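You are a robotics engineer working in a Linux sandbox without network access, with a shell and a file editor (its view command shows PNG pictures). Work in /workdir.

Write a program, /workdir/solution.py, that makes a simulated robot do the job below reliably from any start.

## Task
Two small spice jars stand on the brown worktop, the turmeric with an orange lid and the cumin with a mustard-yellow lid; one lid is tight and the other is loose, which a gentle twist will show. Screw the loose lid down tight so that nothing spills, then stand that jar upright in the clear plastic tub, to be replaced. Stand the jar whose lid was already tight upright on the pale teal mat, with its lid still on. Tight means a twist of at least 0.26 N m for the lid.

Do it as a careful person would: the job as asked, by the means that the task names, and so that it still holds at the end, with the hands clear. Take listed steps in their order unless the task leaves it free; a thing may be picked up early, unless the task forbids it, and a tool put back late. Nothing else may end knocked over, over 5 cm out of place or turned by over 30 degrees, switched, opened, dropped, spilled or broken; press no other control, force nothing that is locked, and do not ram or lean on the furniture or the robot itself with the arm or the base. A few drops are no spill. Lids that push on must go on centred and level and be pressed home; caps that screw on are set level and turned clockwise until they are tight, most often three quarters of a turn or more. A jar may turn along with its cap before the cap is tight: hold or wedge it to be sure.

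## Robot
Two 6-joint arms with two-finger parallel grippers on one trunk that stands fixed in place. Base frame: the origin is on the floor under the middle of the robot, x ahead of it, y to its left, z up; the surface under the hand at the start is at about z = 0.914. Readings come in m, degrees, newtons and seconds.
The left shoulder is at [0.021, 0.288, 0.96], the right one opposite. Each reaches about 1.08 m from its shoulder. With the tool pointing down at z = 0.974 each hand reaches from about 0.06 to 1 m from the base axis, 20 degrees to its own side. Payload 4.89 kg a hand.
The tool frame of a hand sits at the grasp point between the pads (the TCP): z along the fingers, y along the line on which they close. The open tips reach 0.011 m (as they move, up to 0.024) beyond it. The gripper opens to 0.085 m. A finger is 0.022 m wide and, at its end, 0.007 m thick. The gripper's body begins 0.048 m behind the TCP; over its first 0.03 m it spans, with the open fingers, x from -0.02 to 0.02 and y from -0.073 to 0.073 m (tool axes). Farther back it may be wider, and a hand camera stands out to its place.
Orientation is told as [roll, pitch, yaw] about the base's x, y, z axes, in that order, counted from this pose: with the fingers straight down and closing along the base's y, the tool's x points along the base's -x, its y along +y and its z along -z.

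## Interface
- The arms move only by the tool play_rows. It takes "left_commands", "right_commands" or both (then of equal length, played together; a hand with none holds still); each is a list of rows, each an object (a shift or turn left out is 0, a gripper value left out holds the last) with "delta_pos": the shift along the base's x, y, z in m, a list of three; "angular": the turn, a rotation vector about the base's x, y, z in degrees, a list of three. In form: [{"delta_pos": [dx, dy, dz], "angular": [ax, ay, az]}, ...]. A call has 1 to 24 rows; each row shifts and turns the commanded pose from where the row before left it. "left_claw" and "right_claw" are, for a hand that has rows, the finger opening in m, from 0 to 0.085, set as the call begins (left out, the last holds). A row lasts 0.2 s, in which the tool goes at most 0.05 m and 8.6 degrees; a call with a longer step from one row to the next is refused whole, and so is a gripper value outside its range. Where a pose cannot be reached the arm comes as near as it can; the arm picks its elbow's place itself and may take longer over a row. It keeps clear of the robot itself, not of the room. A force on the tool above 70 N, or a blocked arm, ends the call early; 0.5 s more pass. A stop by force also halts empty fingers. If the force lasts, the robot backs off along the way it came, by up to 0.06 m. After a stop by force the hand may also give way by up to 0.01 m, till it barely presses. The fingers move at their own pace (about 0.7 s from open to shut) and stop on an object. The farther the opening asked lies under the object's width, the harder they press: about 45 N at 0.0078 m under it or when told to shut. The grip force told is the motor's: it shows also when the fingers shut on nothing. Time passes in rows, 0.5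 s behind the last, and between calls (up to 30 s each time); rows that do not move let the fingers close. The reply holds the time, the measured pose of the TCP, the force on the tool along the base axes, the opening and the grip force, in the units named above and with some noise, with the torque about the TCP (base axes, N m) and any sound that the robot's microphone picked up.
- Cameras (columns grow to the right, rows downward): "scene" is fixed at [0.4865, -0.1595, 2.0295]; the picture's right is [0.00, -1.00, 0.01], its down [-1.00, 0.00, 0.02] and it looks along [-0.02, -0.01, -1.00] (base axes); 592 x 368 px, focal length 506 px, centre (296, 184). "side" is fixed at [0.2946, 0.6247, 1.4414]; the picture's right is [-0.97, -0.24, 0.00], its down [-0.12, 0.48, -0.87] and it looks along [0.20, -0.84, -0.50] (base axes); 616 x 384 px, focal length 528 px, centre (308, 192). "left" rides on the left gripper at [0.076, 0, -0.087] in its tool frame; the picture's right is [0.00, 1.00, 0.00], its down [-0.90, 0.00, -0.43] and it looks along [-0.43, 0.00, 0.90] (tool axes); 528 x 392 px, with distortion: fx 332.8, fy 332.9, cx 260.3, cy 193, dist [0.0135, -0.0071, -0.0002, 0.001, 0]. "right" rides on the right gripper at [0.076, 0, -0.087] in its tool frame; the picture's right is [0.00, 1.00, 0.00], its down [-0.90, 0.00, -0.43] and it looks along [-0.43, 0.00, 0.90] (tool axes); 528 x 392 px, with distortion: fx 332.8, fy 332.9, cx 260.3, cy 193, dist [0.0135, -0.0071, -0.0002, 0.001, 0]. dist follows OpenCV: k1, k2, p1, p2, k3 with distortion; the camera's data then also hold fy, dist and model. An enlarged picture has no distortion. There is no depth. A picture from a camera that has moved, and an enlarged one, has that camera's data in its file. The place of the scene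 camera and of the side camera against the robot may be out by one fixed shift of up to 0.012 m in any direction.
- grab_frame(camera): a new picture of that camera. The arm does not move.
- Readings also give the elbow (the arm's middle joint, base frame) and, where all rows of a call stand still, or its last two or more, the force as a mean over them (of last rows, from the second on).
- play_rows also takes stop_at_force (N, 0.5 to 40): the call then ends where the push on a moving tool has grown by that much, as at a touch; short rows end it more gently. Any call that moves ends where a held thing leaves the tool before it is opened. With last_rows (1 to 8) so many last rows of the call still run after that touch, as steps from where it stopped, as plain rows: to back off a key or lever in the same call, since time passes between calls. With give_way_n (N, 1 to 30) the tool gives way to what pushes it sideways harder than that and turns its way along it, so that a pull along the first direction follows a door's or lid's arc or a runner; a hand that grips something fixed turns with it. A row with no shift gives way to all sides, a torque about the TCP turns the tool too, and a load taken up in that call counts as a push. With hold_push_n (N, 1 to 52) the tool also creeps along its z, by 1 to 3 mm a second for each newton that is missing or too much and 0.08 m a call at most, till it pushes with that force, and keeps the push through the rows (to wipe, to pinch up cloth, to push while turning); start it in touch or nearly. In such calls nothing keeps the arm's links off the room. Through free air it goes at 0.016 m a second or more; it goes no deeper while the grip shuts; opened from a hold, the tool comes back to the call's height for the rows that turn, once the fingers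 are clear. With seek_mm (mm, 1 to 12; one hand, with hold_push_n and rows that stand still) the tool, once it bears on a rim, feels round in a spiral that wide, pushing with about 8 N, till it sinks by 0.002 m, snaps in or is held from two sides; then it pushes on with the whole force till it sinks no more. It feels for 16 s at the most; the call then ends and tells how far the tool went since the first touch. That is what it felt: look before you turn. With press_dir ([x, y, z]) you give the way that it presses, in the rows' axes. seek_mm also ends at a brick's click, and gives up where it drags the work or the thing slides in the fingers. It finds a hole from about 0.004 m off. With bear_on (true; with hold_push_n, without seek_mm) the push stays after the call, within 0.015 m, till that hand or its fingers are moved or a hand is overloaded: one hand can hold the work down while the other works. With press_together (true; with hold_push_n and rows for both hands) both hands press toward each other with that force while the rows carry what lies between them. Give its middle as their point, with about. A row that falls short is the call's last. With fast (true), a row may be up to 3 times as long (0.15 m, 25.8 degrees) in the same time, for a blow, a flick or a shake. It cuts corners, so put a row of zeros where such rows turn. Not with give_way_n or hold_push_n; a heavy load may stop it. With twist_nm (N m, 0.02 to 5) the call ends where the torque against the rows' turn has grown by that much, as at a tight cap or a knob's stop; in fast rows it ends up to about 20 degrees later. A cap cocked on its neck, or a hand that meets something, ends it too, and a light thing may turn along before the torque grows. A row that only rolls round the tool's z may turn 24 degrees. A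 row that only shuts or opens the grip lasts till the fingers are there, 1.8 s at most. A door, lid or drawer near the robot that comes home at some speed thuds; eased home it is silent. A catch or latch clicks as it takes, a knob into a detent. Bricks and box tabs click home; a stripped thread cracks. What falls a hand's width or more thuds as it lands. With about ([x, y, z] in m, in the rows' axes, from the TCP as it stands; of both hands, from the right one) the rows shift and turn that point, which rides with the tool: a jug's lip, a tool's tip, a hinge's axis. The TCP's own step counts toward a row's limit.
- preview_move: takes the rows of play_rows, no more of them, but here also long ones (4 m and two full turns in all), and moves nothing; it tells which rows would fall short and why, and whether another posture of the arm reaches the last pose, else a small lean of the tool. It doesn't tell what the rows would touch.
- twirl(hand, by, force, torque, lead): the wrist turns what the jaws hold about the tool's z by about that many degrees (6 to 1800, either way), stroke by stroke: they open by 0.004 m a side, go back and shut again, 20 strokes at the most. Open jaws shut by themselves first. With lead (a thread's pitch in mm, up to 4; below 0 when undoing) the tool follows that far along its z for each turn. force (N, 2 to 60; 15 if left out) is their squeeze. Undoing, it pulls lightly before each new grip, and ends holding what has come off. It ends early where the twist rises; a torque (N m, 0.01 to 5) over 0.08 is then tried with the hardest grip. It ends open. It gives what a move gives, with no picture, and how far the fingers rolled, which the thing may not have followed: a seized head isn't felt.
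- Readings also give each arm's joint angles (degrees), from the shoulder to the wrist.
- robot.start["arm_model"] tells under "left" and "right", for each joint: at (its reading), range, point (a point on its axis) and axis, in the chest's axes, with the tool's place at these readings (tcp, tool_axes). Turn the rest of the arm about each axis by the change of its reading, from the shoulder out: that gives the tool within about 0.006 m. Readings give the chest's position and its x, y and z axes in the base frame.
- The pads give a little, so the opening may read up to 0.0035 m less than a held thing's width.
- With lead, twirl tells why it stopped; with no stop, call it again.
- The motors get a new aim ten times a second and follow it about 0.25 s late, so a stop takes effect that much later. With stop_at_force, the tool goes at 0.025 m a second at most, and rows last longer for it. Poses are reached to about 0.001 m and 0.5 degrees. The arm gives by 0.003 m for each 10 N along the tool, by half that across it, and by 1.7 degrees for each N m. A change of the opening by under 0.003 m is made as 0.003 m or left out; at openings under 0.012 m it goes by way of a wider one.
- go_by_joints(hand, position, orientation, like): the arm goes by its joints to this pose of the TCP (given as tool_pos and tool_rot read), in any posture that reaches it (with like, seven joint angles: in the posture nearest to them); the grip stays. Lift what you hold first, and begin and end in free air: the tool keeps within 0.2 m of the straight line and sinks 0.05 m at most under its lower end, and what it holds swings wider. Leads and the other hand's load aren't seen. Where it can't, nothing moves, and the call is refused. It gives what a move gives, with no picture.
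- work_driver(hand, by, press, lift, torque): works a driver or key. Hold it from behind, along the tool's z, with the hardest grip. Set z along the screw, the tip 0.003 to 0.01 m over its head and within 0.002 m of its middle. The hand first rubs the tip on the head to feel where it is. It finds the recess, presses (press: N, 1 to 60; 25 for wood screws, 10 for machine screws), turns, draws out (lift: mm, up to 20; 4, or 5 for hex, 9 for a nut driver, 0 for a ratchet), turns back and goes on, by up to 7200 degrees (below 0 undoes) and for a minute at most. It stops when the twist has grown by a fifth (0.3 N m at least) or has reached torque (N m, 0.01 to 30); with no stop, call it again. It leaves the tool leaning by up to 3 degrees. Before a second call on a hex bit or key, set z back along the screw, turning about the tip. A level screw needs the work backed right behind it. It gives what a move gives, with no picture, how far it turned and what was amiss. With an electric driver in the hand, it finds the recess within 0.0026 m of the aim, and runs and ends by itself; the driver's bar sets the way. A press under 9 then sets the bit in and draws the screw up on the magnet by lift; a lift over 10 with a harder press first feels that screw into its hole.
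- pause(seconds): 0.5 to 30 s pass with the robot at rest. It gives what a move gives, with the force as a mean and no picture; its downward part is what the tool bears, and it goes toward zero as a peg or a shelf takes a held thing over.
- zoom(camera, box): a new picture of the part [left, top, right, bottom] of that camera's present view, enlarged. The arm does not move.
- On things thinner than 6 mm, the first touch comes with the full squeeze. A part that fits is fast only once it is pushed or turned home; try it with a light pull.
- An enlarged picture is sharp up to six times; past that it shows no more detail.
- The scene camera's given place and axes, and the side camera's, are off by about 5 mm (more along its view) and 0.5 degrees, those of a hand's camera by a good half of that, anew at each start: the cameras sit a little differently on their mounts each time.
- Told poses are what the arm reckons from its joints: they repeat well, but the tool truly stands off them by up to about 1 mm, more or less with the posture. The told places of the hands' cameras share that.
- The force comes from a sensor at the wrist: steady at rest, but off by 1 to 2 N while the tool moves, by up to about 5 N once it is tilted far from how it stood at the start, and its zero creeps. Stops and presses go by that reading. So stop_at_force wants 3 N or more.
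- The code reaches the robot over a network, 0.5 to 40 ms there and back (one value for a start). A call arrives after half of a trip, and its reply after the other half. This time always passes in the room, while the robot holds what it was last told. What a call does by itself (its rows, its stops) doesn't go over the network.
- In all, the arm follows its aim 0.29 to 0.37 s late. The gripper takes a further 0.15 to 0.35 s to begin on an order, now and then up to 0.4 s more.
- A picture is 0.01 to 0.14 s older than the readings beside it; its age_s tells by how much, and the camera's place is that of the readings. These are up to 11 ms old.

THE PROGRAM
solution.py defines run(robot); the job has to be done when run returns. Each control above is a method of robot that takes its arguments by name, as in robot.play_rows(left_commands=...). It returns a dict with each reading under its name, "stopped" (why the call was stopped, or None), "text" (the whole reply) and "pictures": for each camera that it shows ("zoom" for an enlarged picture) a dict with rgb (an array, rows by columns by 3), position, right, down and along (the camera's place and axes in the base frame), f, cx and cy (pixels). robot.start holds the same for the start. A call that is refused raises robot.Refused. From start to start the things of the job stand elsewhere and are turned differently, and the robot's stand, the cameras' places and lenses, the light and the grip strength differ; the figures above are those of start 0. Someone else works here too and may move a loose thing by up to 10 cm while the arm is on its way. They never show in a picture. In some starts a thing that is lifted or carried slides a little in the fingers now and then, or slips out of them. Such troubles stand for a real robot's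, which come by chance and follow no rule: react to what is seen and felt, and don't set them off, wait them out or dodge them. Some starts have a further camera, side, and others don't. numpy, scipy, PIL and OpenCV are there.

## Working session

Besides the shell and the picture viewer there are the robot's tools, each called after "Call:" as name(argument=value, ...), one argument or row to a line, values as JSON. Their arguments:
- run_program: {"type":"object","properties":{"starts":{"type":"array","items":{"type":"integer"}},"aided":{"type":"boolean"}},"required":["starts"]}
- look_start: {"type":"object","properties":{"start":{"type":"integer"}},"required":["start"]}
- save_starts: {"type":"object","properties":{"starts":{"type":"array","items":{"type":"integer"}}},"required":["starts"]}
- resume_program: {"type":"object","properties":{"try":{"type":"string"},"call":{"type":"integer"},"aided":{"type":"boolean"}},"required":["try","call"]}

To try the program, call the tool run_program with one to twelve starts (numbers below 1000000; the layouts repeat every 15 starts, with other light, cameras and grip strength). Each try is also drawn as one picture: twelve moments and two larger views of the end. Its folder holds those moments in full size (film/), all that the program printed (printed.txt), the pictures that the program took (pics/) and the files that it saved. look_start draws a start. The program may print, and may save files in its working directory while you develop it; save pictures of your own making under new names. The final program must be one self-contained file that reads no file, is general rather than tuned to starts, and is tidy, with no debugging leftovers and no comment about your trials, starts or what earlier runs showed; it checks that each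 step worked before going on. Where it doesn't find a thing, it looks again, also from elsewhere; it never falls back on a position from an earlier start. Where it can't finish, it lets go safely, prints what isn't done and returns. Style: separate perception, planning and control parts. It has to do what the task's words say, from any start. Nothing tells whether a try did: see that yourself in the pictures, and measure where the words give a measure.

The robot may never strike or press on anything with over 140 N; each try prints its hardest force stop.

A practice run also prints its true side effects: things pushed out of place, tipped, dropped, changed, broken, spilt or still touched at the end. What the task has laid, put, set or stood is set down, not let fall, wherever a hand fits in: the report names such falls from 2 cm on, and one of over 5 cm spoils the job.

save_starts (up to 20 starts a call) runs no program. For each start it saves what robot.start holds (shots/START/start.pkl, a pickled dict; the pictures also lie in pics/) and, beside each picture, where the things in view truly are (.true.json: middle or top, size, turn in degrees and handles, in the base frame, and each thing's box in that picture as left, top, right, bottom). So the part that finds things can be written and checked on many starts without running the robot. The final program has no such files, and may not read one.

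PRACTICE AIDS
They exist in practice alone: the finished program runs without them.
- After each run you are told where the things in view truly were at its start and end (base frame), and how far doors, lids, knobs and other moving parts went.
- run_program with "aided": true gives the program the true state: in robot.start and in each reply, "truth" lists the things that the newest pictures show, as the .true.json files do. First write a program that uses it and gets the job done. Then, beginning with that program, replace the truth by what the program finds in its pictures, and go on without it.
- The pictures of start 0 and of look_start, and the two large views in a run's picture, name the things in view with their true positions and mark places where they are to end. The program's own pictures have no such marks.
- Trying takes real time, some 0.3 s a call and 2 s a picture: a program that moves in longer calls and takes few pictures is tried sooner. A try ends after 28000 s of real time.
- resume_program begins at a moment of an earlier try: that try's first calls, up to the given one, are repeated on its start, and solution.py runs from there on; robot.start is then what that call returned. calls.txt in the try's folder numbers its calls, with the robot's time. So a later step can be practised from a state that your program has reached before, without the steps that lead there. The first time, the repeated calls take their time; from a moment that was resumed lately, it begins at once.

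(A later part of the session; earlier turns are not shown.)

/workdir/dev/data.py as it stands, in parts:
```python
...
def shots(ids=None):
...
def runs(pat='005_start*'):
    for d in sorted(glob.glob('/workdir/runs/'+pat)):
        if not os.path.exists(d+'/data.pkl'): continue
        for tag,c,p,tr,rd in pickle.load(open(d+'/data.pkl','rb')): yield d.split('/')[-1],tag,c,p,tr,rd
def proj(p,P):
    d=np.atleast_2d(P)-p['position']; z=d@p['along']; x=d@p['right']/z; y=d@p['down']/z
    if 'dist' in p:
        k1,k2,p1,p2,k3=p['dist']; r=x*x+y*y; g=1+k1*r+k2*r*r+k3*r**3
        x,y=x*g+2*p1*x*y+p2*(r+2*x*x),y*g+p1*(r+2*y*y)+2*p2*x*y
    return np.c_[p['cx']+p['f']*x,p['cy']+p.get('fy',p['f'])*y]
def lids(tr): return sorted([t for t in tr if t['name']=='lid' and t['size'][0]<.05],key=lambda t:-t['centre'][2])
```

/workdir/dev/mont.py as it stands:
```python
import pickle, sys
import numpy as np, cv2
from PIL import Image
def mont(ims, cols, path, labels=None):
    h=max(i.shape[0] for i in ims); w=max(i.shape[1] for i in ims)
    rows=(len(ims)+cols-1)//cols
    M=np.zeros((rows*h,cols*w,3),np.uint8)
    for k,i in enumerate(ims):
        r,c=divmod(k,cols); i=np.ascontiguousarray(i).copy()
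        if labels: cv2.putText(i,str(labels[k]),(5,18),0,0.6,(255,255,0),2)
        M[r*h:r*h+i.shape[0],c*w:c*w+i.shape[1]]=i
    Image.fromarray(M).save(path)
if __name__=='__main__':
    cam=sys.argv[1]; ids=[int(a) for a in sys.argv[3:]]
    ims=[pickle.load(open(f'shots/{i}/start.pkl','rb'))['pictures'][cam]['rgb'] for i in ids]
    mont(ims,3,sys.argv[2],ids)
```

```bash
cd /workdir; cat > dev/c3.py <<'E'
import sys; sys.path.insert(0,'dev')
from data import *
np.set_printoptions(precision=3,suppress=True,linewidth=170)
for n,tag,c,p,tr,s in shots(range(15)):
    if c!='right': continue
    T=np.array([t for t in tr if t['name']=='notions tub' and 'centre' in t][0]['centre']); off=T-[.49,-.25,T[2]]
    print(n,off[:2],[np.array(t['centre'])-off for t in lids(tr)],s['right_tool_pos'],s['left_tool_pos'])
E
python dev/c3.py; cat runs/005_start1/calls.txt | head -30; sed -n 1,12p runs/005_start1/printed.txt | cut -c1-250
```

```text
s0 [0. 0.] [array([ 0.612, -0.015,  1.011]), array([0.538, 0.089, 1.008])] [0.4952, -0.3634, 1.2098] [0.543, 0.139, 1.1612]
s1 [0.05 0.  ] [array([0.53 , 0.05 , 1.011]), array([0.462, 0.063, 1.008])] [0.4878, -0.3578, 1.2492] [0.3723, 0.1095, 1.2474]
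s2 [0.05 0.  ] [array([0.666, 0.055, 1.011]), array([ 0.447, -0.038,  1.008])] [0.4732, -0.3007, 1.2404] [0.385, 0.0526, 1.2311]
s3 [0. 0.] [array([ 0.455, -0.013,  1.011]), array([0.473, 0.112, 1.008])] [0.4683, -0.3084, 1.2178] [0.3785, 0.0851, 1.2311]
s4 [0.1 0. ] [array([ 0.526, -0.02 ,  1.011]), array([ 0.609, -0.03 ,  1.008])] [0.4481, -0.3373, 1.1673] [0.4707, 0.0593, 1.1465]
s5 [0.1 0. ] [array([0.582, 0.029, 1.011]), array([0.496, 0.053, 1.008])] [0.502, -0.3203, 1.2135] [0.4675, 0.0796, 1.1631]
s6 [ 0.05 -0.05] [array([0.46 , 0.014, 1.011]), array([0.571, 0.004, 1.008])] [0.4191, -0.3714, 1.1727] [0.4694, 0.0671, 1.1571]
s7 [0.05 0.  ] [array([0.524, 0.089, 1.011]), array([0.616, 0.056, 1.008])] [0.4996, -0.2544, 1.1941] [0.3781, 0.0877, 1.238]
s8 [0.05 0.  ] [array([ 0.65 , -0.022,  1.011]), array([0.49 , 0.023, 1.008])] [0.4674, -0.3097, 1.2335] [0.4693, 0.0663, 1.1764]
s9 [0. 0.] [array([0.64 , 0.001, 1.011]), array([0.516, 0.001, 1.008])] [0.5604, -0.3486, 1.1811] [0.4053, 0.5449, 1.1833]
s10 [ 0.05 -0.05] [array([ 0.642, -0.02 ,  1.011]), array([0.577, 0.061, 1.008])] [0.4774, -0.402, 1.1594] [0.3804, 0.0761, 1.213]
s11 [ 0.1  -0.05] [array([ 0.477, -0.037,  1.011]), array([ 0.575, -0.026,  1.008])] [0.4787, -0.4715, 1.2498] [0.3862, 0.0374, 1.2007]
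s12 [0.05 0.  ] [array([ 0.655, -0.007,  1.011]), array([0.496, 0.06 , 1.008])] [0.4734, -0.2999, 1.1779] [0.3774, 0.0904, 1.2526]
s13 [0. 0.] [array([0.658, 0.045, 1.011]), array([0.496, 0.108, 1.008])] [0.4421, -0.3448, 1.2104] [0.47, 0.0626, 1.1728]
s14 [0.1 0. ] [array([0.445, 0.053, 1.011]), array([ 0.519, -0.035,  1.008])] [0.5474, -0.4014, 1.1961] [0.4582, 0.1222, 1.1934]
1 1.8 s play_rows
2 6.6 s go_by_joints
3 6.6 s grab_frame
4 9.5 s play_rows
5 9.5 s grab_frame
6 9.6 s grab_frame
7 9.6 s grab_frame
8 11.3 s play_rows
9 11.3 s grab_frame
10 12.4 s play_rows
11 12.4 s grab_frame
12 15.9 s play_rows
13 15.9 s grab_frame
14 17.5 s play_rows
15 18.6 s play_rows
16 18.6 s grab_frame
17 18.6 s grab_frame
18 21.1 s play_rows
19 21.1 s grab_frame
20 21.1 s grab_frame
21 22.2 s play_rows
22 23.6 s play_rows
23 24.6 s play_rows
24 24.7 s grab_frame
25 24.7 s grab_frame
26 25.8 s play_rows
27 25.8 s grab_frame
28 29.3 s play_rows
29 29.3 s grab_frame
30 33.7 s play_rows
start 0.0 [0.4878, -0.3578, 1.2492] F [0.0, 0.0, 0.0] w 0.0852 0.0 [('spi', [0.58, 0.05, 0.964], 15.0, 0), ('spi', [0.512, 0.063, 0.964], -64.0, 0)]  []
look tubmat right 6.6 [0.4878, -0.3578, 1.2492] F [-0.1, 0.0, 0.3] w 0.0852 0.0 [('spi', [0.58, 0.05, 0.964], 15.0, 0), ('spi', [0.512, 0.063, 0.964], -64.0, 0)]  []
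survey 9.5 [0.4999, -0.0597, 1.1698] F [-0.7, -0.5, 0.3] w 0.0852 0.1 [('spi', [0.58, 0.05, 0.964], 15.0, 0), ('spi', [0.512, 0.063, 0.964], -64.0, 0)]  []
look survey scene 9.5 [0.4999, -0.0597, 1.1698] F [-0.7, -0.5, 0.3] w 0.0852 0.1 [('spi', [0.58, 0.05, 0.964], 15.0, 0), ('spi', [0.512, 0.063, 0.964], -64.0, 0)]  []
look survey left 9.5 [0.4999, -0.0597, 1.1698] F [-0.7, -0.5, 0.3] w 0.0852 0.1 [('spi', [0.58, 0.05, 0.964], 15.0, 0), ('spi', [0.512, 0.063, 0.964], -64.0, 0)]  []
look survey right 9.5 [0.4999, -0.0597, 1.1698] F [-0.7, -0.5, 0.3] w 0.0852 0.1 [('spi', [0.58, 0.05, 0.964], 15.0, 0), ('spi', [0.512, 0.063, 0.964], -64.0, 0)]  []
pre 11.3 [0.54, 0.0501, 1.0904] F [-1.2, -0.3, 0.0] w 0.0705 0.1 [('spi', [0.58, 0.05, 0.964], 15.0, 0), ('spi', [0.512, 0.063, 0.964], -64.0, 0)]  []
look Apre right 11.3 [0.54, 0.0501, 1.0904] F [-1.2, -0.3, 0.0] w 0.0705 0.1 [('spi', [0.58, 0.05, 0.964], 15.0, 0), ('spi', [0.512, 0.063, 0.964], -64.0, 0)]  []
hover 12.4 [0.5796, 0.0497, 1.0551] F [-0.8, 0.0, -0.1] w 0.0705 0.1 [('spi', [0.58, 0.05, 0.964], 15.0, 0), ('spi', [0.512, 0.063, 0.964], -64.0, 0)]  []
look Ahover right 12.4 [0.5796, 0.0497, 1.0551] F [-0.8, 0.0, -0.1] w 0.0705 0.1 [('spi', [0.58, 0.05, 0.964], 15.0, 0), ('spi', [0.512, 0.063, 0.964], -64.0, 0)]  []
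down 15.9 [0.5798, 0.0499, 0.9847] F [0.1, -0.6, 1.2] w 0.0705 0.1 [('spi', [0.58, 0.05, 0.964], 15.0, 0), ('spi', [0.512, 0.063, 0.964], -64.0, 0)]  []
look Adown right 15.9 [0.5798, 0.0499, 0.9847] F [0.1, -0.6, 1.2] w 0.0705 0.1 [('spi', [0.58, 0.05, 0.964], 15.0, 0), ('spi', [0.512, 0.063, 0.964], -64.0, 0)]  []
```

```bash
cd /workdir; cat > dev/c4.py <<'E'
import sys; sys.path.insert(0,'dev')
from data import *
import itertools, cv2
from PIL import Image
from mont import mont
def chroma(rgb):
    s=cv2.GaussianBlur(rgb.astype(np.float32),(0,0),1.2)+1
    g,b=s[...,1]/s[...,0],s[...,2]/s[...,0]
    m=(g>.54)&(g<.78)&(b>.2)&(b<.52)&(s[...,0]>40); m[:len(m)*3//10]=False
    return g*.66/np.median(g[m]),b*.35/np.median(b[m]),s[...,0]/np.median(s[...,0][m])
H={k:np.zeros((300,300)) for k in('orange','yellow','all','tub','mat','glass','body')}
ring=np.array([[np.cos(a),np.sin(a),0] for a in np.arange(0,6.28,.2)])
def hull(p,P,er=5):
    m=np.zeros(p['rgb'].shape[:2],np.uint8)
    if ((P-p['position'])@p['along']<.03).any(): return m>0
    cv2.fillConvexPoly(m,cv2.convexHull(proj(p,P).astype(np.int32)),1); return cv2.erode(m,np.ones((er,er)))>0
for n,tag,c,p,tr,s in itertools.chain(shots(),runs()):
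    if c not in('left','right') or (c=='left' and tag!='start') or n=='s9': continue
    g,b,v=chroma(p['rgb']); ok=v>.45
    def add(k,m):
        m=m&ok
        if m.sum()>30: H[k]+=np.histogram2d(b[m],g[m],300,[[0,1.5],[0,1.5]])[0]/m.sum()
    add('all',ok)
    for t in lids(tr):
        C=np.array(t['centre']); m=hull(p,np.r_[C+ring*.017+[0,0,.008],C+ring*.017-[0,0,.007]])
        if m.sum()>30 and np.median(b[m])<.42: add('orange' if np.median(g[m])<.6 else 'yellow',m)
    tub=[t for t in tr if t['name']=='notions tub' and 'centre' in t]
    if tub and tag in('start','tubmat') and c=='right':
        T=np.array(tub[0]['centre']); q=np.array([[1,1,1],[1,-1,1],[-1,1,1],[-1,-1,1]])
        add('tub',hull(p,T+q*[.04,.06,.025]))
        add('mat',hull(p,T+[.035,-.2,-.02]+q*[.045,.09,0])); add('glass',hull(p,T+[.16,-.162,-.02]+ring*.05))
ims=[]
for k,h in H.items():
    h=np.log10(h/h.sum()+1e-9); im=cv2.applyColorMap(np.clip((h+5.3)*80,0,255).astype(np.uint8),cv2.COLORMAP_INFERNO)[...,::-1]
    im=cv2.resize(im,None,fx=2,fy=2,interpolation=0)[:520,60:580].copy()
    for i in range(0,15): 
        cv2.line(im,(i*40-60,0),(i*40-60,600),(70,70,70)); cv2.line(im,(0,i*40),(600,i*40),(70,70,70))
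        cv2.putText(im,'%.1f'%(i/10),(i*40-70,515),0,.35,(255,255,255)); cv2.putText(im,'%.1f'%(i/10),(0,i*40+4),0,.35,(255,255,255))
    ims.append(im)
mont(ims[:6],3,'dev/m1.png',['    '+k for k in H])
E
python dev/c4.py
```

```text
/workdir/dev/c4.py:34: RuntimeWarning: invalid value encountered in divide
  h=np.log10(h/h.sum()+1e-9); im=cv2.applyColorMap(np.clip((h+5.3)*80,0,255).astype(np.uint8),cv2.COLORMAP_INFERNO)[...,::-1]
/workdir/dev/c4.py:34: RuntimeWarning: invalid value encountered in cast
  h=np.log10(h/h.sum()+1e-9); im=cv2.applyColorMap(np.clip((h+5.3)*80,0,255).astype(np.uint8),cv2.COLORMAP_INFERNO)[...,::-1]
```

View /workdir/dev/m1.png

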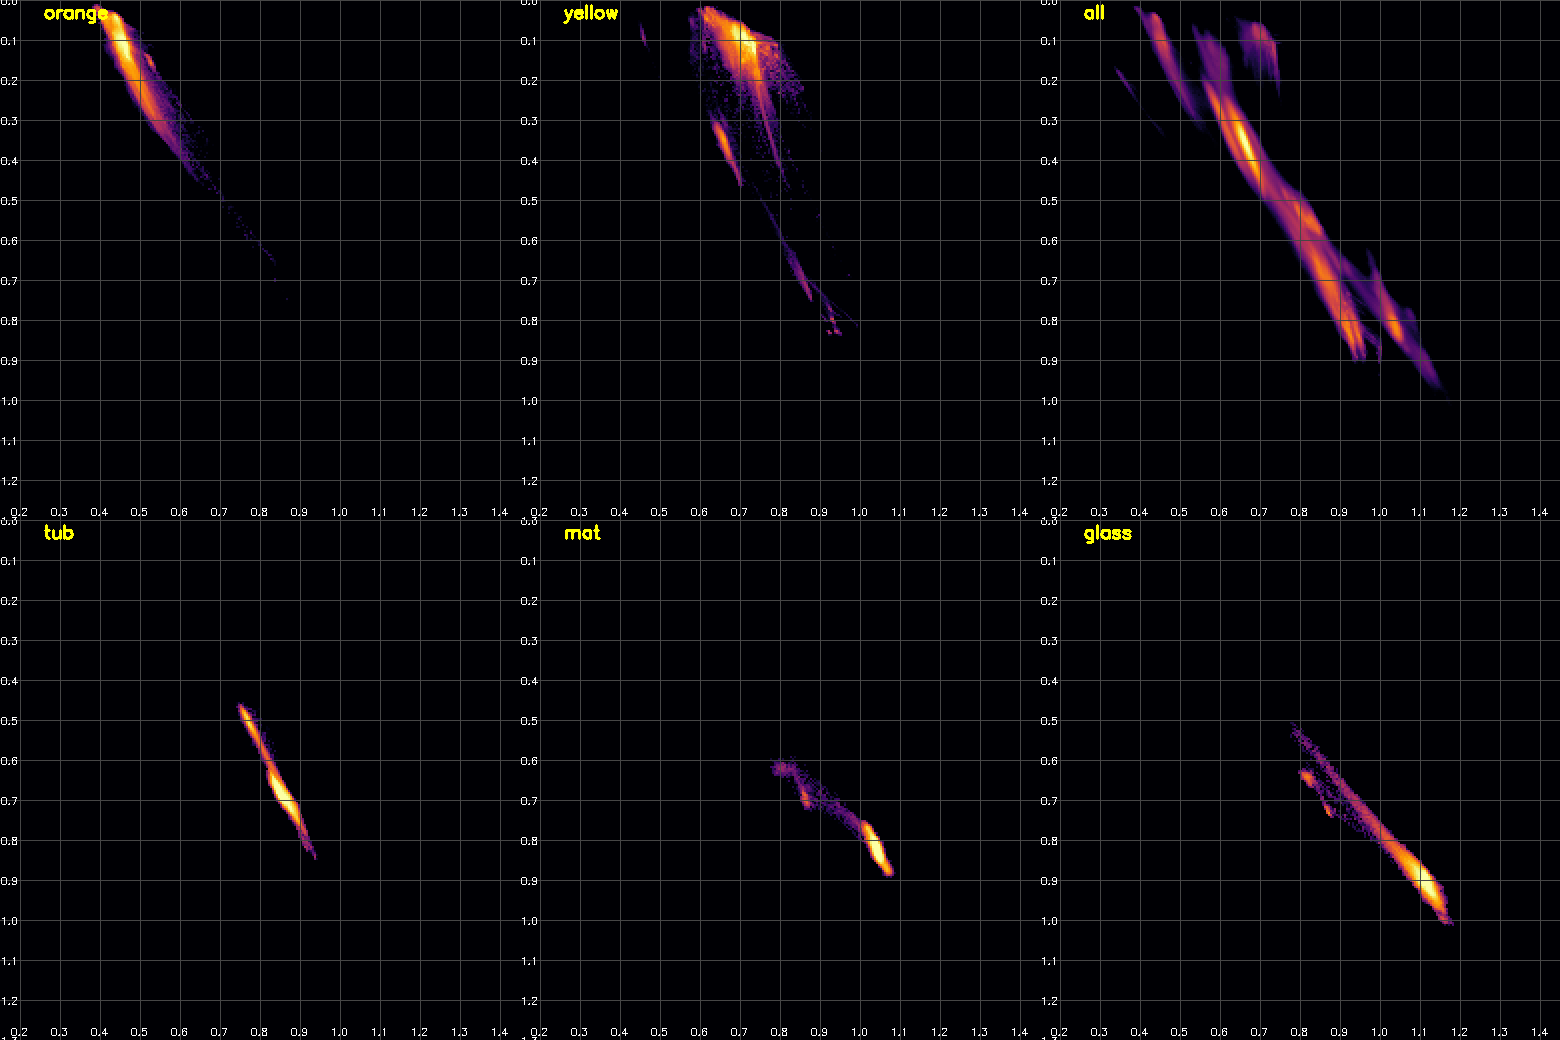

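```bash
mkdir -p /workdir/src; cd /workdir; cat > src/0_head.py <<'E'
"""Tighten the loose spice jar and stand it in the tub; stand the other jar on the mat.

The right hand looks, carries and twists.  The left hand holds a jar from the side, at the
worktop's front edge, while its lid is tried and tightened.  Lengths are in metres, angles in
degrees, places in the base frame.
"""
import heapq
from dataclasses import dataclass

import cv2
import numpy as np
from scipy import ndimage
from scipy.optimize import least_squares
from scipy.spatial.transform import Rotation

# Sizes of the things.
TABLE_Z = 0.914
TABLE_THICKNESS = 0.035
MAT_Z = TABLE_Z + 0.006
JAR_RADIUS = 0.0215
JAR_HEIGHT = 0.1045
LID_RADIUS = 0.0195
LID_HEIGHT = 0.018
THREAD_PITCH = 0.003
TUB_RIM = np.array([0.045, 0.065])
TUB_FOOT = np.array([0.038, 0.057])
TUB_HEIGHT = 0.05
TUB_FLOOR_Z = TABLE_Z + 0.004
COLOURS = ("orange", "yellow")


def heading(degrees):
    """The level unit vector that points this many degrees left of straight ahead."""
    return np.array([np.cos(np.radians(degrees)), np.sin(np.radians(degrees))])


def turned(points, degrees):
    """Level points turned anticlockwise about the origin."""
    return np.asarray(points) @ np.array([heading(degrees), heading(degrees + 90)])


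def at_height(points, z):
    """Level points lifted to the height z."""
    points = np.asarray(points, float)[..., :2]
    return np.concatenate([points, np.full(points.shape[:-1] + (1,), z)], axis=-1)


def distance(a, b):
    """The level distance between places."""
    return np.linalg.norm(np.asarray(a)[..., :2] - np.asarray(b)[..., :2], axis=-1)


# The grid on which the worktop is mapped and routes are planned.
CELL = 0.004
GRID = np.stack(np.meshgrid(np.arange(0.25, 1.0, CELL), np.arange(-0.75, 0.45, CELL), indexing="ij"), axis=-1)


def cell_of(place):
    index = np.rint((np.asarray(place)[:2] - GRID[0, 0]) / CELL).astype(int)
    return tuple(np.clip(index, 0, np.array(GRID.shape[:2]) - 1))


def best_cell(score):
    return np.unravel_index(np.argmax(score), score.shape)


E
cat > src/1_percept.py <<'E'
# ======================================================================================
# Perception
# ======================================================================================

class View:
    """A picture with its camera's geometry and a mask for each kind of surface in it."""

    def __init__(self, picture):
        self.eye = np.asarray(picture["position"], float)
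        self.axes = np.array([picture[key] for key in ("right", "down", "along")], float)
        self.focal = np.array([picture["f"], picture.get("fy", picture["f"])])
        self.centre = np.array([picture["cx"], picture["cy"]])
        self.lens = np.asarray(picture.get("dist", np.zeros(5)), float)
        self.rgb = cv2.GaussianBlur(np.asarray(picture["rgb"], np.float32)[..., :3], (0, 0), 1.0) + 1
        self.size = np.array(self.rgb.shape[1::-1])
        self._classify()

    def _classify(self):
        """Balance the colours on the worktop's brown, then sort the pixels by their hue."""
        red = self.rgb[..., 0]
        green, blue = self.rgb[..., 1] / red, self.rgb[..., 2] / red
        brown = (green > 0.54) & (green < 0.78) & (blue > 0.2) & (blue < 0.52) & (red > 40)
        brown[:len(brown) * 3 // 10] = False
        level = 110.0
        if brown.mean() > 0.03:
            green, blue = green * 0.66 / np.median(green[brown]), blue * 0.35 / np.median(blue[brown])
            level = np.median(red[brown])
        tint, light = green - blue / 2, red / level
        masks = {
            "orange": (tint > 0.33) & (tint < 0.435) & (blue < 0.42) & (light > 0.4),
            "yellow": (tint > 0.575) & (blue < 0.42) & (light > 0.4),
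            "worktop": (tint > 0.44) & (tint < 0.54) & (blue > 0.19) & (blue < 0.49) & (light > 0.2),
            "grey": (tint > 0.45) & (tint < 0.58) & (blue > 0.5) & (light > 0.7),
            "teal": (tint > 0.59) & (blue > 0.65) & (blue < 1.05) & (light > 0.5),
            "dark": (light < 0.7) & (blue > 0.5),
        }
        self.masks = {name: mask.astype(np.float32) for name, mask in masks.items()}
        self.green = green

    def project(self, points):
        """Pixels of points; those that lie far outside the view land far outside the picture."""
        local = (np.asarray(points, float) - self.eye) @ self.axes.T
        flat = np.clip(local[..., :2] / np.maximum(local[..., 2:], 1e-4), -1.5, 1.5)
        x, y = flat[..., 0], flat[..., 1]
        k1, k2, p1, p2, k3 = self.lens
        r2 = x * x + y * y
        radial = 1 + r2 * (k1 + r2 * (k2 + r2 * k3))
        bent = np.stack([x * radial + 2 * p1 * x * y + p2 * (r2 + 2 * x * x),
                         y * radial + 2 * p2 * x * y + p1 * (r2 + 2 * y * y)], axis=-1)
        return self.centre + self.focal * bent

    def contains(self, pixels, margin=1):
        return ((pixels >= margin) & (pixels <= self.size - 1 - margin)).all(axis=-1)

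    @staticmethod
    def sample(image, pixels):
        """The image's values at a two-dimensional array of pixels; zero outside it."""
        return cv2.remap(image, pixels.astype(np.float32), None, cv2.INTER_LINEAR)

    def plan(self, kind, z):
        """A mask laid onto the grid as if all that it shows lay at the height z."""
        return self.sample(self.masks[kind], self.project(at_height(GRID, z)))

    def silhouette(self, points):
        """The pixels that the convex body with these corners covers."""
        mask = np.zeros(self.rgb.shape[:2], np.uint8)
        cv2.fillConvexPoly(mask, cv2.convexHull(np.rint(self.project(points)).astype(np.int32)), 1)
        return mask > 0

    def share(self, kind, points):
        """How much of a convex body's silhouette shows this kind of surface, fingers aside."""
        region = self.silhouette(points) & (self.masks["dark"] < 0.5)
        return float(self.masks[kind][region].mean()) if region.sum() > 20 else 0.0


def outline_edges(view, corners, kind, reach):
    """Search across a convex body's outline for the edge of this kind of surface.

    Returns the outline's samples as weights on the corners, their outward normals, the edge
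    pixels and whether each was found.
    """
    pixels = view.project(corners)
    first = cv2.convexHull(pixels.astype(np.float32), returnPoints=False).ravel()
    second = np.roll(first, -1)
    sides = pixels[second] - pixels[first]
    lengths = np.linalg.norm(sides, axis=1) + 1e-9
    along = (np.arange(90) + 0.5) / 90 * lengths.sum()
    side = np.searchsorted(np.cumsum(lengths), along)
    part = 1 - (np.cumsum(lengths)[side] - along) / lengths[side]
    weights = np.zeros((len(along), len(corners)))
    weights[np.arange(len(along)), first[side]] = 1 - part
    weights[np.arange(len(along)), second[side]] += part
    points = weights @ pixels
    normals = sides[side][:, ::-1] * [1, -1] / lengths[side, None]
    normals *= np.sign(np.sum(normals * (points - pixels.mean(axis=0)), axis=1))[:, None]

    steps = np.arange(-reach - 4, reach + 4.25, 0.5)
    probes = points[:, None] + normals[:, None] * steps[None, :, None]
    inside = ndimage.uniform_filter1d(view.sample(view.masks[kind], probes), 5, axis=1)
    hidden = np.maximum(view.sample(view.masks["dark"], probes), ~view.contains(probes))
    contrast = np.linalg.norm(np.gradient(view.sample(view.rgb, probes), axis=1), axis=2)
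    gate = np.clip(inside[:, :-12] - inside[:, 12:], 0, 1) * (1 - ndimage.maximum_filter1d(hidden, 13, axis=1)[:, 6:-6])
    strength = gate * contrast[:, 6:-6]
    rows, peak = np.arange(len(along)), np.argmax(strength, axis=1)
    near = strength * (np.abs(np.arange(strength.shape[1]) - peak[:, None]) <= 3)
    offsets = near @ steps[6:-6] / (near.sum(axis=1) + 1e-9)
    return weights, normals, points + normals * offsets[:, None], gate[rows, peak] > 0.5


def fit_outline(view, body, guess, kind, reaches, stiffness):
    """Move the convex body(parameters) until its outline lies on the surface's edges.

    Returns the parameters and the share of the outline that then lies on an edge.
    """
    guess = np.array(guess, float)
    fitted, agreement = guess, 0.0
    for reach in reaches:
        weights, normals, edges, found = outline_edges(view, body(fitted), kind, reach)
        if found.sum() < 12:
            return fitted, 0.0

        def misses(parameters):
            return np.sum((weights @ view.project(body(parameters)) - edges) * normals, axis=1)[found]

        fitted = least_squares(lambda p: np.append(misses(p), stiffness * (p - guess)), fitted,
                               loss="cauchy", f_scale=max(0.6, reach / 6), x_scale="jac", max_nfev=25).x
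        agreement = float(np.sum(np.abs(misses(fitted)) < 1.5)) / len(found)
    return fitted, agreement


def lid_body(top):
    """Corners of a level lid with its rounded top edge, from the middle of its top."""
    ring = at_height(heading(np.arange(0, 360, 10)).T, 0)
    levels = ((LID_RADIUS - 0.0012, 0), (LID_RADIUS, 0.0015), (LID_RADIUS, LID_HEIGHT))
    return np.vstack([top + ring * radius - [0, 0, drop] for radius, drop in levels])


def fit_lid(view, colour, guess):
    """The middle of the top of a level lid near the guess, or None."""
    scale = view.focal[0] / np.linalg.norm(guess - view.eye)
    reaches = [max(3, round(scale * reach)) for reach in (0.008, 0.004, 0.002, 0.001)]
    top, agreement = fit_outline(view, lid_body, guess, colour, reaches, np.array([10, 10, 60]))
    return top if agreement > 0.45 and view.share(colour, lid_body(top)) > 0.7 else None


def find_lid(view, colour):
    """The middle of the lid's top, if the view shows the jar of this colour standing; else None."""
    height = TABLE_Z + JAR_HEIGHT
    plan = view.plan(colour, height - LID_HEIGHT / 3)
    score = 1.4 * cv2.blur(plan, (7, 7)) - 1.2 * cv2.blur(plan, (19, 19))
    for _ in range(3):
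        cell = best_cell(score)
        if score[cell] < 0.4:
            break
        top = fit_lid(view, colour, at_height(GRID[cell], height))
        if top is not None and abs(top[2] - height) < 0.008 + 0.04 * np.linalg.norm(top - view.eye):
            return top
        score[distance(GRID, GRID[cell]) < 2 * LID_RADIUS] = 0
    return None


@dataclass
class Tub:
    centre: np.ndarray
    yaw: float

    def gap(self, places):
        """The level distance of places from the tub's rim; below zero inside."""
        beyond = np.abs(turned(np.asarray(places)[..., :2] - self.centre, -self.yaw)) - TUB_RIM
        return np.linalg.norm(np.maximum(beyond, 0), axis=-1) + np.minimum(beyond.max(axis=-1), 0)


def tub_body(pose):
    """Corners of the tub, with its rounded edges, from its x, y and yaw."""
    angles = np.concatenate([quarter + np.array([1, 30, 60, 89]) for quarter in (0, 90, 180, 270)])
    ring, rounding = heading(angles).T, 0.012
    return np.vstack([at_height(pose[:2] + turned(np.sign(ring) * (half - rounding) + ring * rounding, pose[2]), z)
                      for half, z in ((TUB_RIM, TABLE_Z + TUB_HEIGHT), (TUB_FOOT, TABLE_Z))])


def fit_tub(view, guess):
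    """The tub near the guess, or None."""
    scale = view.focal[0] / np.linalg.norm(at_height(guess.centre, TABLE_Z) - view.eye)
    reaches = [max(3, round(scale * reach)) for reach in (0.016, 0.008, 0.004, 0.002)]
    pose, agreement = fit_outline(view, tub_body, [*guess.centre, guess.yaw], "grey", reaches, np.array([10, 10, 0.02]))
    return Tub(pose[:2], pose[2]) if agreement > 0.35 and view.share("grey", tub_body(pose)) > 0.45 else None


def find_tub(view):
    """The tub, as a grey patch of its size with worktop round it; or None."""
    height = TABLE_Z + TUB_HEIGHT * 0.7
    grey, ground = view.plan("grey", height), view.plan("worktop", height) + view.plan("teal", height)
    offsets = np.stack(np.meshgrid(*[np.arange(-26, 27) * CELL] * 2, indexing="ij"), axis=-1)
    candidates = []
    for yaw in range(-90, 90, 15):
        gap = Tub(np.zeros(2), yaw).gap(offsets)
        inner, outer = (gap < -0.004).astype(np.float32), ((gap > 0.004) & (gap < 0.02)).astype(np.float32)
        score = cv2.filter2D(grey - ground, -1, inner / inner.sum()) + cv2.filter2D(ground - grey, -1, outer / outer.sum())
        candidates.append((score.max(), Tub(GRID[best_cell(score)], yaw)))
    for score, guess in sorted(candidates, key=lambda candidate: -candidate[0])[:3]:
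        tub = fit_tub(view, guess) if score > 0.7 else None
        if tub is not None:
            return tub
    return None


def largest_patch(mask):
    labels, count = ndimage.label(ndimage.binary_opening(mask, iterations=2))
    return labels == 1 + np.argmax(np.bincount(labels.ravel())[1:]) if count else np.zeros_like(mask)


def find_bare_mat(view):
    """The grid cells where the mat is seen directly, not through glass."""
    teal = view.plan("teal", MAT_Z) > 0.5
    if teal.sum() * CELL ** 2 < 0.004:
        return np.zeros_like(teal)
    green = view.sample(cv2.GaussianBlur(view.green, (0, 0), 1.5), view.project(at_height(GRID, MAT_Z)))
    return largest_patch(teal & (green < np.percentile(green[teal], 35) + 0.03))


def find_front_edge(view):
    """The x of the worktop's front edge, from a camera that sees the pale cupboard under it."""
    worktop = view.plan("worktop", TABLE_Z - TABLE_THICKNESS) > 0.5
    pale = view.plan("grey", TABLE_Z - TABLE_THICKNESS)
    behind = ndimage.uniform_filter1d(worktop.astype(float), 11, axis=0, origin=-5)
    before = np.roll(ndimage.uniform_filter1d(pale, 3, axis=0, origin=1), 1, axis=0)
    votes = (behind * before).sum(axis=1) * CELL
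    edge = GRID[np.argmax(votes), 0, 0]
    return edge if votes.max() > 0.2 and edge > view.eye[0] + 0.03 else None


E
cat > dev/build.sh <<'E'
cd /workdir; cat src/[0-9]_*.py > ${1:-dev/sol.py}
E
sh dev/build.sh
cat > dev/t1.py <<'E'
import sys,time,itertools; sys.path.insert(0,'dev')
from data import *
from sol import *
np.set_printoptions(precision=1,suppress=True,linewidth=170)
R={}
t0=time.time();N=0
for n,tag,c,p,tr,s in itertools.chain(shots(),runs()):
    if c not in('left','right') or (c=='left' and tag!='start'): continue
    if tag not in('start','survey','survey2','Apre','Bpre','Ahover','Bhover','Wup','Wlid','Wheld','Wturned','Tup','Tdone','Gup','Gdone','matraised'): continue
    v=View(p); N+=1
    L=[np.array(t['centre'])+[0,0,.009] for t in lids(tr)]
    F=[(col,find_lid(v,col)) for col in COLOURS]
    for col,f in F:
        if f is None: continue
        e=min([f-l for l in L],key=np.linalg.norm) if L else np.ones(3)
        if np.linalg.norm(e)>.02: print('FALSE',n,tag,c,col,f*1000)
        else: R.setdefault(tag,[]).append((n,col,e*1000))
    for l in L:
        if v.contains(v.project(lid_body(l))).all() and not any(f is not None and np.linalg.norm(f-l)<.02 for _,f in F): print('MISS',n,tag,c,v.project(l),l*1000)
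print((time.time()-t0)/N)
for k,r in R.items():
    e=np.array([x[2] for x in r]); print(k,len(e),'mean',e.mean(0),'sd',e.std(0),'max',np.abs(e).max(0))
for k in('Ahover','Bhover','Wup','Wheld','Wturned'): print(k,[(x[0][-1],x[1][0],x[2].round(1).tolist()) for x in R[k]])
E
python dev/t1.py
```

```text
MISS s6 start left [134.5 312.6] [ 621.  -46. 1017.]
MISS s14 start left [106.6 293.4] [ 619.  -35. 1017.]
FALSE s19 start right yellow [ 722.5  -22.6 1003.3]
MISS 005_start4 matraised right [257.9 329.6] [ 604. -132. 1129.]
MISS 005_start5 survey right [390.8 253.8] [ 596.   53. 1017.]
MISS 005_start5 survey2 right [391.3 255.6] [ 596.   53. 1017.]
MISS 005_start6 survey right [292.1 161.3] [ 510.  -36. 1020.]
0.11980586542802699
start 39 mean [ 1.8 -0.3 -2.6] sd [2.8 2.1 3.5] max [7.9 5.3 8.4]
survey 10 mean [ 1.2  0.1 -1.6] sd [3.1 1.9 2.6] max [5.7 3.1 6.4]
Apre 12 mean [ 0.3 -0.7  0.1] sd [3.1 1.7 1.2] max [6.  3.1 2.4]
Ahover 10 mean [-0.1 -0.7  0.9] sd [2.6 1.6 1.6] max [5.6 2.8 3.2]
Wup 7 mean [-1.  -0.8  1.1] sd [2.3 1.7 1.2] max [5.4 3.3 2.5]
Wlid 6 mean [-1.  -0.5  1.8] sd [2.5 1.8 1.1] max [5.4 3.3 3.1]
Wheld 6 mean [-1.3 -0.5  1.5] sd [2.4 1.8 0.9] max [5.5 2.8 2.8]
Wturned 12 mean [ 0.8 -1.2  1.3] sd [1.8 3.2 1.1] max [3.1 6.3 2.6]
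Tup 6 mean [-0.7 -0.9 -0. ] sd [2.8 1.5 1.1] max [5.5 3.3 2.1]
Tdone 7 mean [ 0.7 -0.3 -4. ] sd [2.9 1.8 1.9] max [4.8 3.1 6.5]
survey2 10 mean [ 0.9 -2.4 -2.3] sd [2.5 3.1 2.3] max [4.4 7.3 5.5]
Bpre 6 mean [-0.3 -1.   1. ] sd [3.  1.4 1. ] max [5.5 3.  2. ]
Bhover 6 mean [-0.7 -0.9  1.3] sd [2.9 1.4 1.2] max [5.7 2.9 2.6]
matraised 6 mean [-0.8 -2.7 -1.2] sd [2.6 1.6 1. ] max [5.5 5.2 3. ]
Gup 6 mean [-0.7 -0.8  0.6] sd [2.9 1.5 1.2] max [5.7 2.8 1.8]
Gdone 12 mean [-0.3 -1.1 -2.2] sd [3.1 1.7 2. ] max [6.  3.8 5.7]
Ahover [('1', 'o', [1.2, -2.8, 0.7]), ('1', 'y', [0.8, -1.9, -2.6]), ('2', 'o', [1.3, -1.6, -0.8]), ('3', 'o', [-2.7, -0.9, 2.0]), ('3', 'y', [-1.0, 2.0, -0.4]), ('4', 'o', [2.3, 1.0, 1.5]), ('4', 'y', [4.0, 0.6, 1.1]), ('5', 'o', [-5.6, 0.8, 1.9]), ('6', 'o', [-0.8, -2.1, 1.9]), ('6', 'y', [-0.6, -2.3, 3.2])]
Bhover [('1', 'y', [1.0, -2.9, 0.5]), ('2', 'y', [1.3, -1.4, -0.8]), ('3', 'y', [-2.8, -0.7, 2.1]), ('4', 'y', [2.8, 0.8, 0.8]), ('5', 'y', [-5.7, 0.8, 2.3]), ('6', 'y', [-1.0, -2.0, 2.6])]
Wup [('1', 'o', [0.3, -3.3, 1.0]), ('2', 'o', [0.1, -1.2, -0.6]), ('2', 'y', [-0.1, -2.4, -0.4]), ('3', 'o', [-2.9, 0.2, 2.4]), ('4', 'o', [2.1, 0.0, 1.2]), ('5', 'o', [-5.4, 2.2, 2.0]), ('6', 'o', [-1.2, -1.4, 2.5])]
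Wheld [('1', 'o', [-0.1, -2.8, 1.4]), ('2', 'o', [-0.2, -1.3, 0.1]), ('3', 'o', [-2.6, 0.5, 2.8]), ('4', 'o', [2.1, 0.1, 0.7]), ('5', 'o', [-5.5, 2.6, 2.2]), ('6', 'o', [-1.3, -1.9, 1.7])]
Wturned [('1', 'o', [2.2, -0.6, 1.4]), ('1', 'o', [2.3, -0.8, 0.7]), ('2', 'o', [2.8, 1.1, -0.4]), ('2', 'o', [3.1, 1.2, -0.9]), ('3', 'o', [1.6, -5.0, 2.4]), ('3', 'o', [2.0, -4.3, 2.4]), ('4', 'o', [-1.7, 3.0, 0.3]), ('4', 'o', [-0.9, 2.5, 1.2]), ('5', 'o', [-1.9, -6.3, 2.2]), ('5', 'o', [-1.8, -6.3, 2.6]), ('6', 'o', [1.0, 0.3, 1.8]), ('6', 'o', [0.7, 0.7, 2.0])]
```

```bash
cd /workdir; cat > dev/t2.py <<'E'
import sys,time,itertools; sys.path.insert(0,'dev')
from data import *
from sol import *
from mont import mont
np.set_printoptions(precision=1,suppress=True,linewidth=170)
R={}
def vis(v):
    o=v.rgb.copy()*.35
    for k,c in dict(orange=(255,0,0),yellow=(255,255,0),worktop=(70,40,0),grey=(120,120,120),teal=(0,120,120),dark=(0,0,120)).items(): o+=v.masks[k][...,None]*np.array(c)*.7
    return np.clip(o,0,255).astype(np.uint8)
ims=[];lab=[]
for n,tag,c,p,tr,s in itertools.chain(shots(),runs()):
    if c!='right': continue
    if (n,tag) in(('005_start6','survey'),('005_start5','survey')): v=View(p); ims+=[p['rgb'],vis(v)]; lab+=[n,tag]
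    if tag not in('start','survey','tubfar','tubbeside','tubraised','tubover','Tabove','Tup','Tdone','matraised','matover','Gup','Gdone','Wup','survey2'): continue
    v=View(p)
    T=[t for t in tr if t['name']=='notions tub' and 'centre' in t]
    if not T: continue
    T=np.array(T[0]['centre'][:2])
    t0=time.time(); f=find_tub(v); dt=time.time()-t0
    g=fit_tub(v,Tub(T+[.006,-.008],5))
    R.setdefault(tag,[]).append([None if x is None else np.r_[(x.centre-T)*1000,x.yaw].round(0).astype(int).tolist() for x in (f,g)])
    if tag=='start':
        e=find_front_edge(v); m=find_bare_mat(v); G=GRID[m]
        print(n,None if e is None else round((e-T[0]+.078)*1000),'cam',round((v.eye[0]-T[0]+.078)*1000),(G.min(0)-T+[.49,-.25])*1000,(G.max(0)-T+[.49,-.25])*1000,round(dt,2))
        if n in('s0','s1','s3','s6','s11','s14','s16','s9'):
            im=np.dstack([v.plan('worktop',TABLE_Z)*150,v.plan('teal',MAT_Z)*120,m*255.]).astype(np.uint8)[::-1,::-1]; ims.append(cv2.resize(im,None,fx=1.76,fy=1.76)); lab.append(n)
for k,r in R.items(): print(k,r)
mont(ims,4,'dev/m1.png',lab)
E
python dev/t2.py
```

```text
s0 None cam 6 [ 466. -566.] [ 730. -354.] 0.71
s1 0 cam -50 [ 472. -566.] [ 768. -354.] 0.6
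s2 -4 cam -64 [ 472. -562.] [ 656. -350.] 0.55
s3 None cam -19 [ 470. -566.] [ 682. -350.] 0.62
s4 2 cam -141 [ 474. -562.] [ 770. -350.] 0.6
s5 -10 cam -87 [ 466. -562.] [ 650. -350.] 0.68
s6 -4 cam -120 [ 468. -564.] [ 764. -352.] 0.8
s7 -4 cam -39 [ 468. -554.] [ 704. -346.] 0.71
s8 -4 cam -72 [ 468. -558.] [ 652. -346.] 0.66
s9 None cam 71 [ 466. -558.] [ 742. -346.] 0.72
s10 -4 cam -60 [ 468. -552.] [ 744. -344.] 0.73
s11 -6 cam -109 [ 470. -564.] [ 766. -352.] 0.76
s12 -4 cam -65 [ 468. -566.] [ 648. -354.] 0.58
s13 -2 cam -46 [ 470. -562.] [ 746. -350.] 0.6
s14 -2 cam -41 [ 470. -566.] [ 766. -350.] 0.61
s15 -2 cam -63 [ 474. -562.] [ 770. -350.] 0.61
s16 -8 cam -85 [ 468. -562.] [ 732. -350.] 0.56
s17 0 cam -65 [ 472. -562.] [ 680. -350.] 0.71
s18 -2 cam -33 [ 470. -558.] [ 654. -350.] 0.72
s19 -2 cam -138 [ 470. -562.] [ 766. -350.] 0.58
start [[[-5, -5, 0], [-5, -5, 0]], [[2, -4, 0], [2, -4, 0]], [[0, -2, 0], [0, -2, 0]], [[-3, -2, 1], [-3, -2, 1]], [[22, -20, -90], [4, 0, 0]], [[-6, 2, 1], [-6, 1, 1]], [[0, -2, 0], [0, -2, 0]], [[-3, 1, 0], [-3, -2, 0]], [[-2, 1, 0], [-2, 1, 0]], [[-5, 4, 0], [-5, 4, 0]], [[0, 4, 0], [0, 4, 0]], [[-4, -3, 0], [-4, -3, 0]], [[-1, -5, 0], [-1, -5, 0]], [[0, -1, 1], [0, -1, 1]], [[1, -2, 0], [1, -2, 0]], [[2, -1, 1], [2, -1, 1]], [[-4, -1, 0], [-4, -1, 0]], [[1, 0, 1], [1, 0, 1]], [[-1, -2, 0], [-1, -2, 0]], [[0, -3, 0], [0, -3, 0]]]
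survey [[[0, -3, -1], [0, -3, -1]], [[-1, -1, 0], [-1, -1, 0]], [[-3, -1, 1], [-3, -1, 1]], [[2, 2, -1], [2, 2, -1]], [[-7, 1, 0], [-7, 1, 0]], [None, None]]
Wup [[[-2, -3, -1], [-2, -3, -1]], [None, None], [None, None], [None, None], [[-7, 2, 0], [-7, 2, 0]], [None, None]]
tubfar [[None, None], [None, None], [None, None], [None, None], [None, None], [None, None]]
tubbeside [[None, None], [None, None], [None, None], [None, None], [None, None], [None, None]]
tubraised [[None, None], [[-1, 1, -1], [-1, 1, -1]], [None, None], [[0, 3, 0], [0, 3, 0]], [None, None], [None, None]]
tubover [[[0, -3, 0], [0, -3, 0]], [[0, -1, 0], [0, -1, 0]], [[-4, 0, 0], [-4, 0, 0]], [[2, 0, 0], [2, 0, 0]], [[-7, 0, 0], [-7, 0, 0]], [[-2, -3, 0], [-2, -3, 0]]]
Tabove [[[0, -3, -1], [0, -3, -1]], [[0, -1, 0], [0, -1, 0]], [[-4, 0, 0], [-4, 0, 0]], [[2, 1, 0], [2, 0, 0]], [[-7, 2, 0], [-7, 0, 0]], [[-2, -1, -1], [-2, -1, -1]]]
Tup [[[0, -3, 0], [0, -3, 0]], [[0, -2, 0], [0, -2, 0]], [[-4, -2, 0], [-4, -2, 0]], [[1, 1, 0], [1, 1, 0]], [[-7, 2, 0], [-7, 0, 0]], [[-2, -3, 0], [-2, -3, 0]]]
Tdone [[[1, -3, 0], [1, -3, 0]], [[0, -1, 0], [0, -1, 0]], [[-4, -2, 0], [-4, -2, 0]], [[2, 0, 0], [2, 0, 0]], [[-7, 0, 0], [-7, 0, 0]], [[-2, -3, 0], [-2, -3, 0]]]
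survey2 [[[0, -3, -1], [0, -3, -1]], [[-1, 0, -1], [-1, 0, -1]], [[-3, -1, 1], [-3, -1, 1]], [None, [2, 2, -1]], [None, [-7, 1, -1]], [None, None]]
matraised [[[0, -2, 0], [0, -2, 0]], [[0, 0, 0], [0, 0, 0]], [[-3, -1, 0], [-3, -1, 0]], [[2, 2, 0], [2, 2, 0]], [[-7, 2, 0], [-7, 2, 0]], [[-2, -1, 0], [-2, -1, 0]]]
matover [[[2, -6, 0], [2, -6, 0]], [[1, -5, 0], [1, -5, 0]], [[-3, -4, -1], [-3, -4, -1]], [[2, -3, 0], [2, -3, 0]], [[-6, -1, 0], [-6, -1, 0]], [[-1, -4, 0], [-1, -4, 0]]]
Gup [[[2, -5, -1], [2, -5, -1]], [[1, -4, 0], [1, -4, 0]], [[-2, -3, -1], [-2, -3, -1]], [[3, -1, -1], [3, -1, -1]], [None, None], [[0, -3, -1], [0, -4, -1]]]
Gdone [[[2, -4, 0], [2, -4, 0]], [[1, -2, 0], [1, -2, 0]], [[-3, -2, 0], [-3, -2, 0]], [[2, 0, 0], [2, 0, 0]], [[-7, 1, 0], [-7, 1, 0]], [[-1, -2, 0], [-1, -2, 0]]]
```

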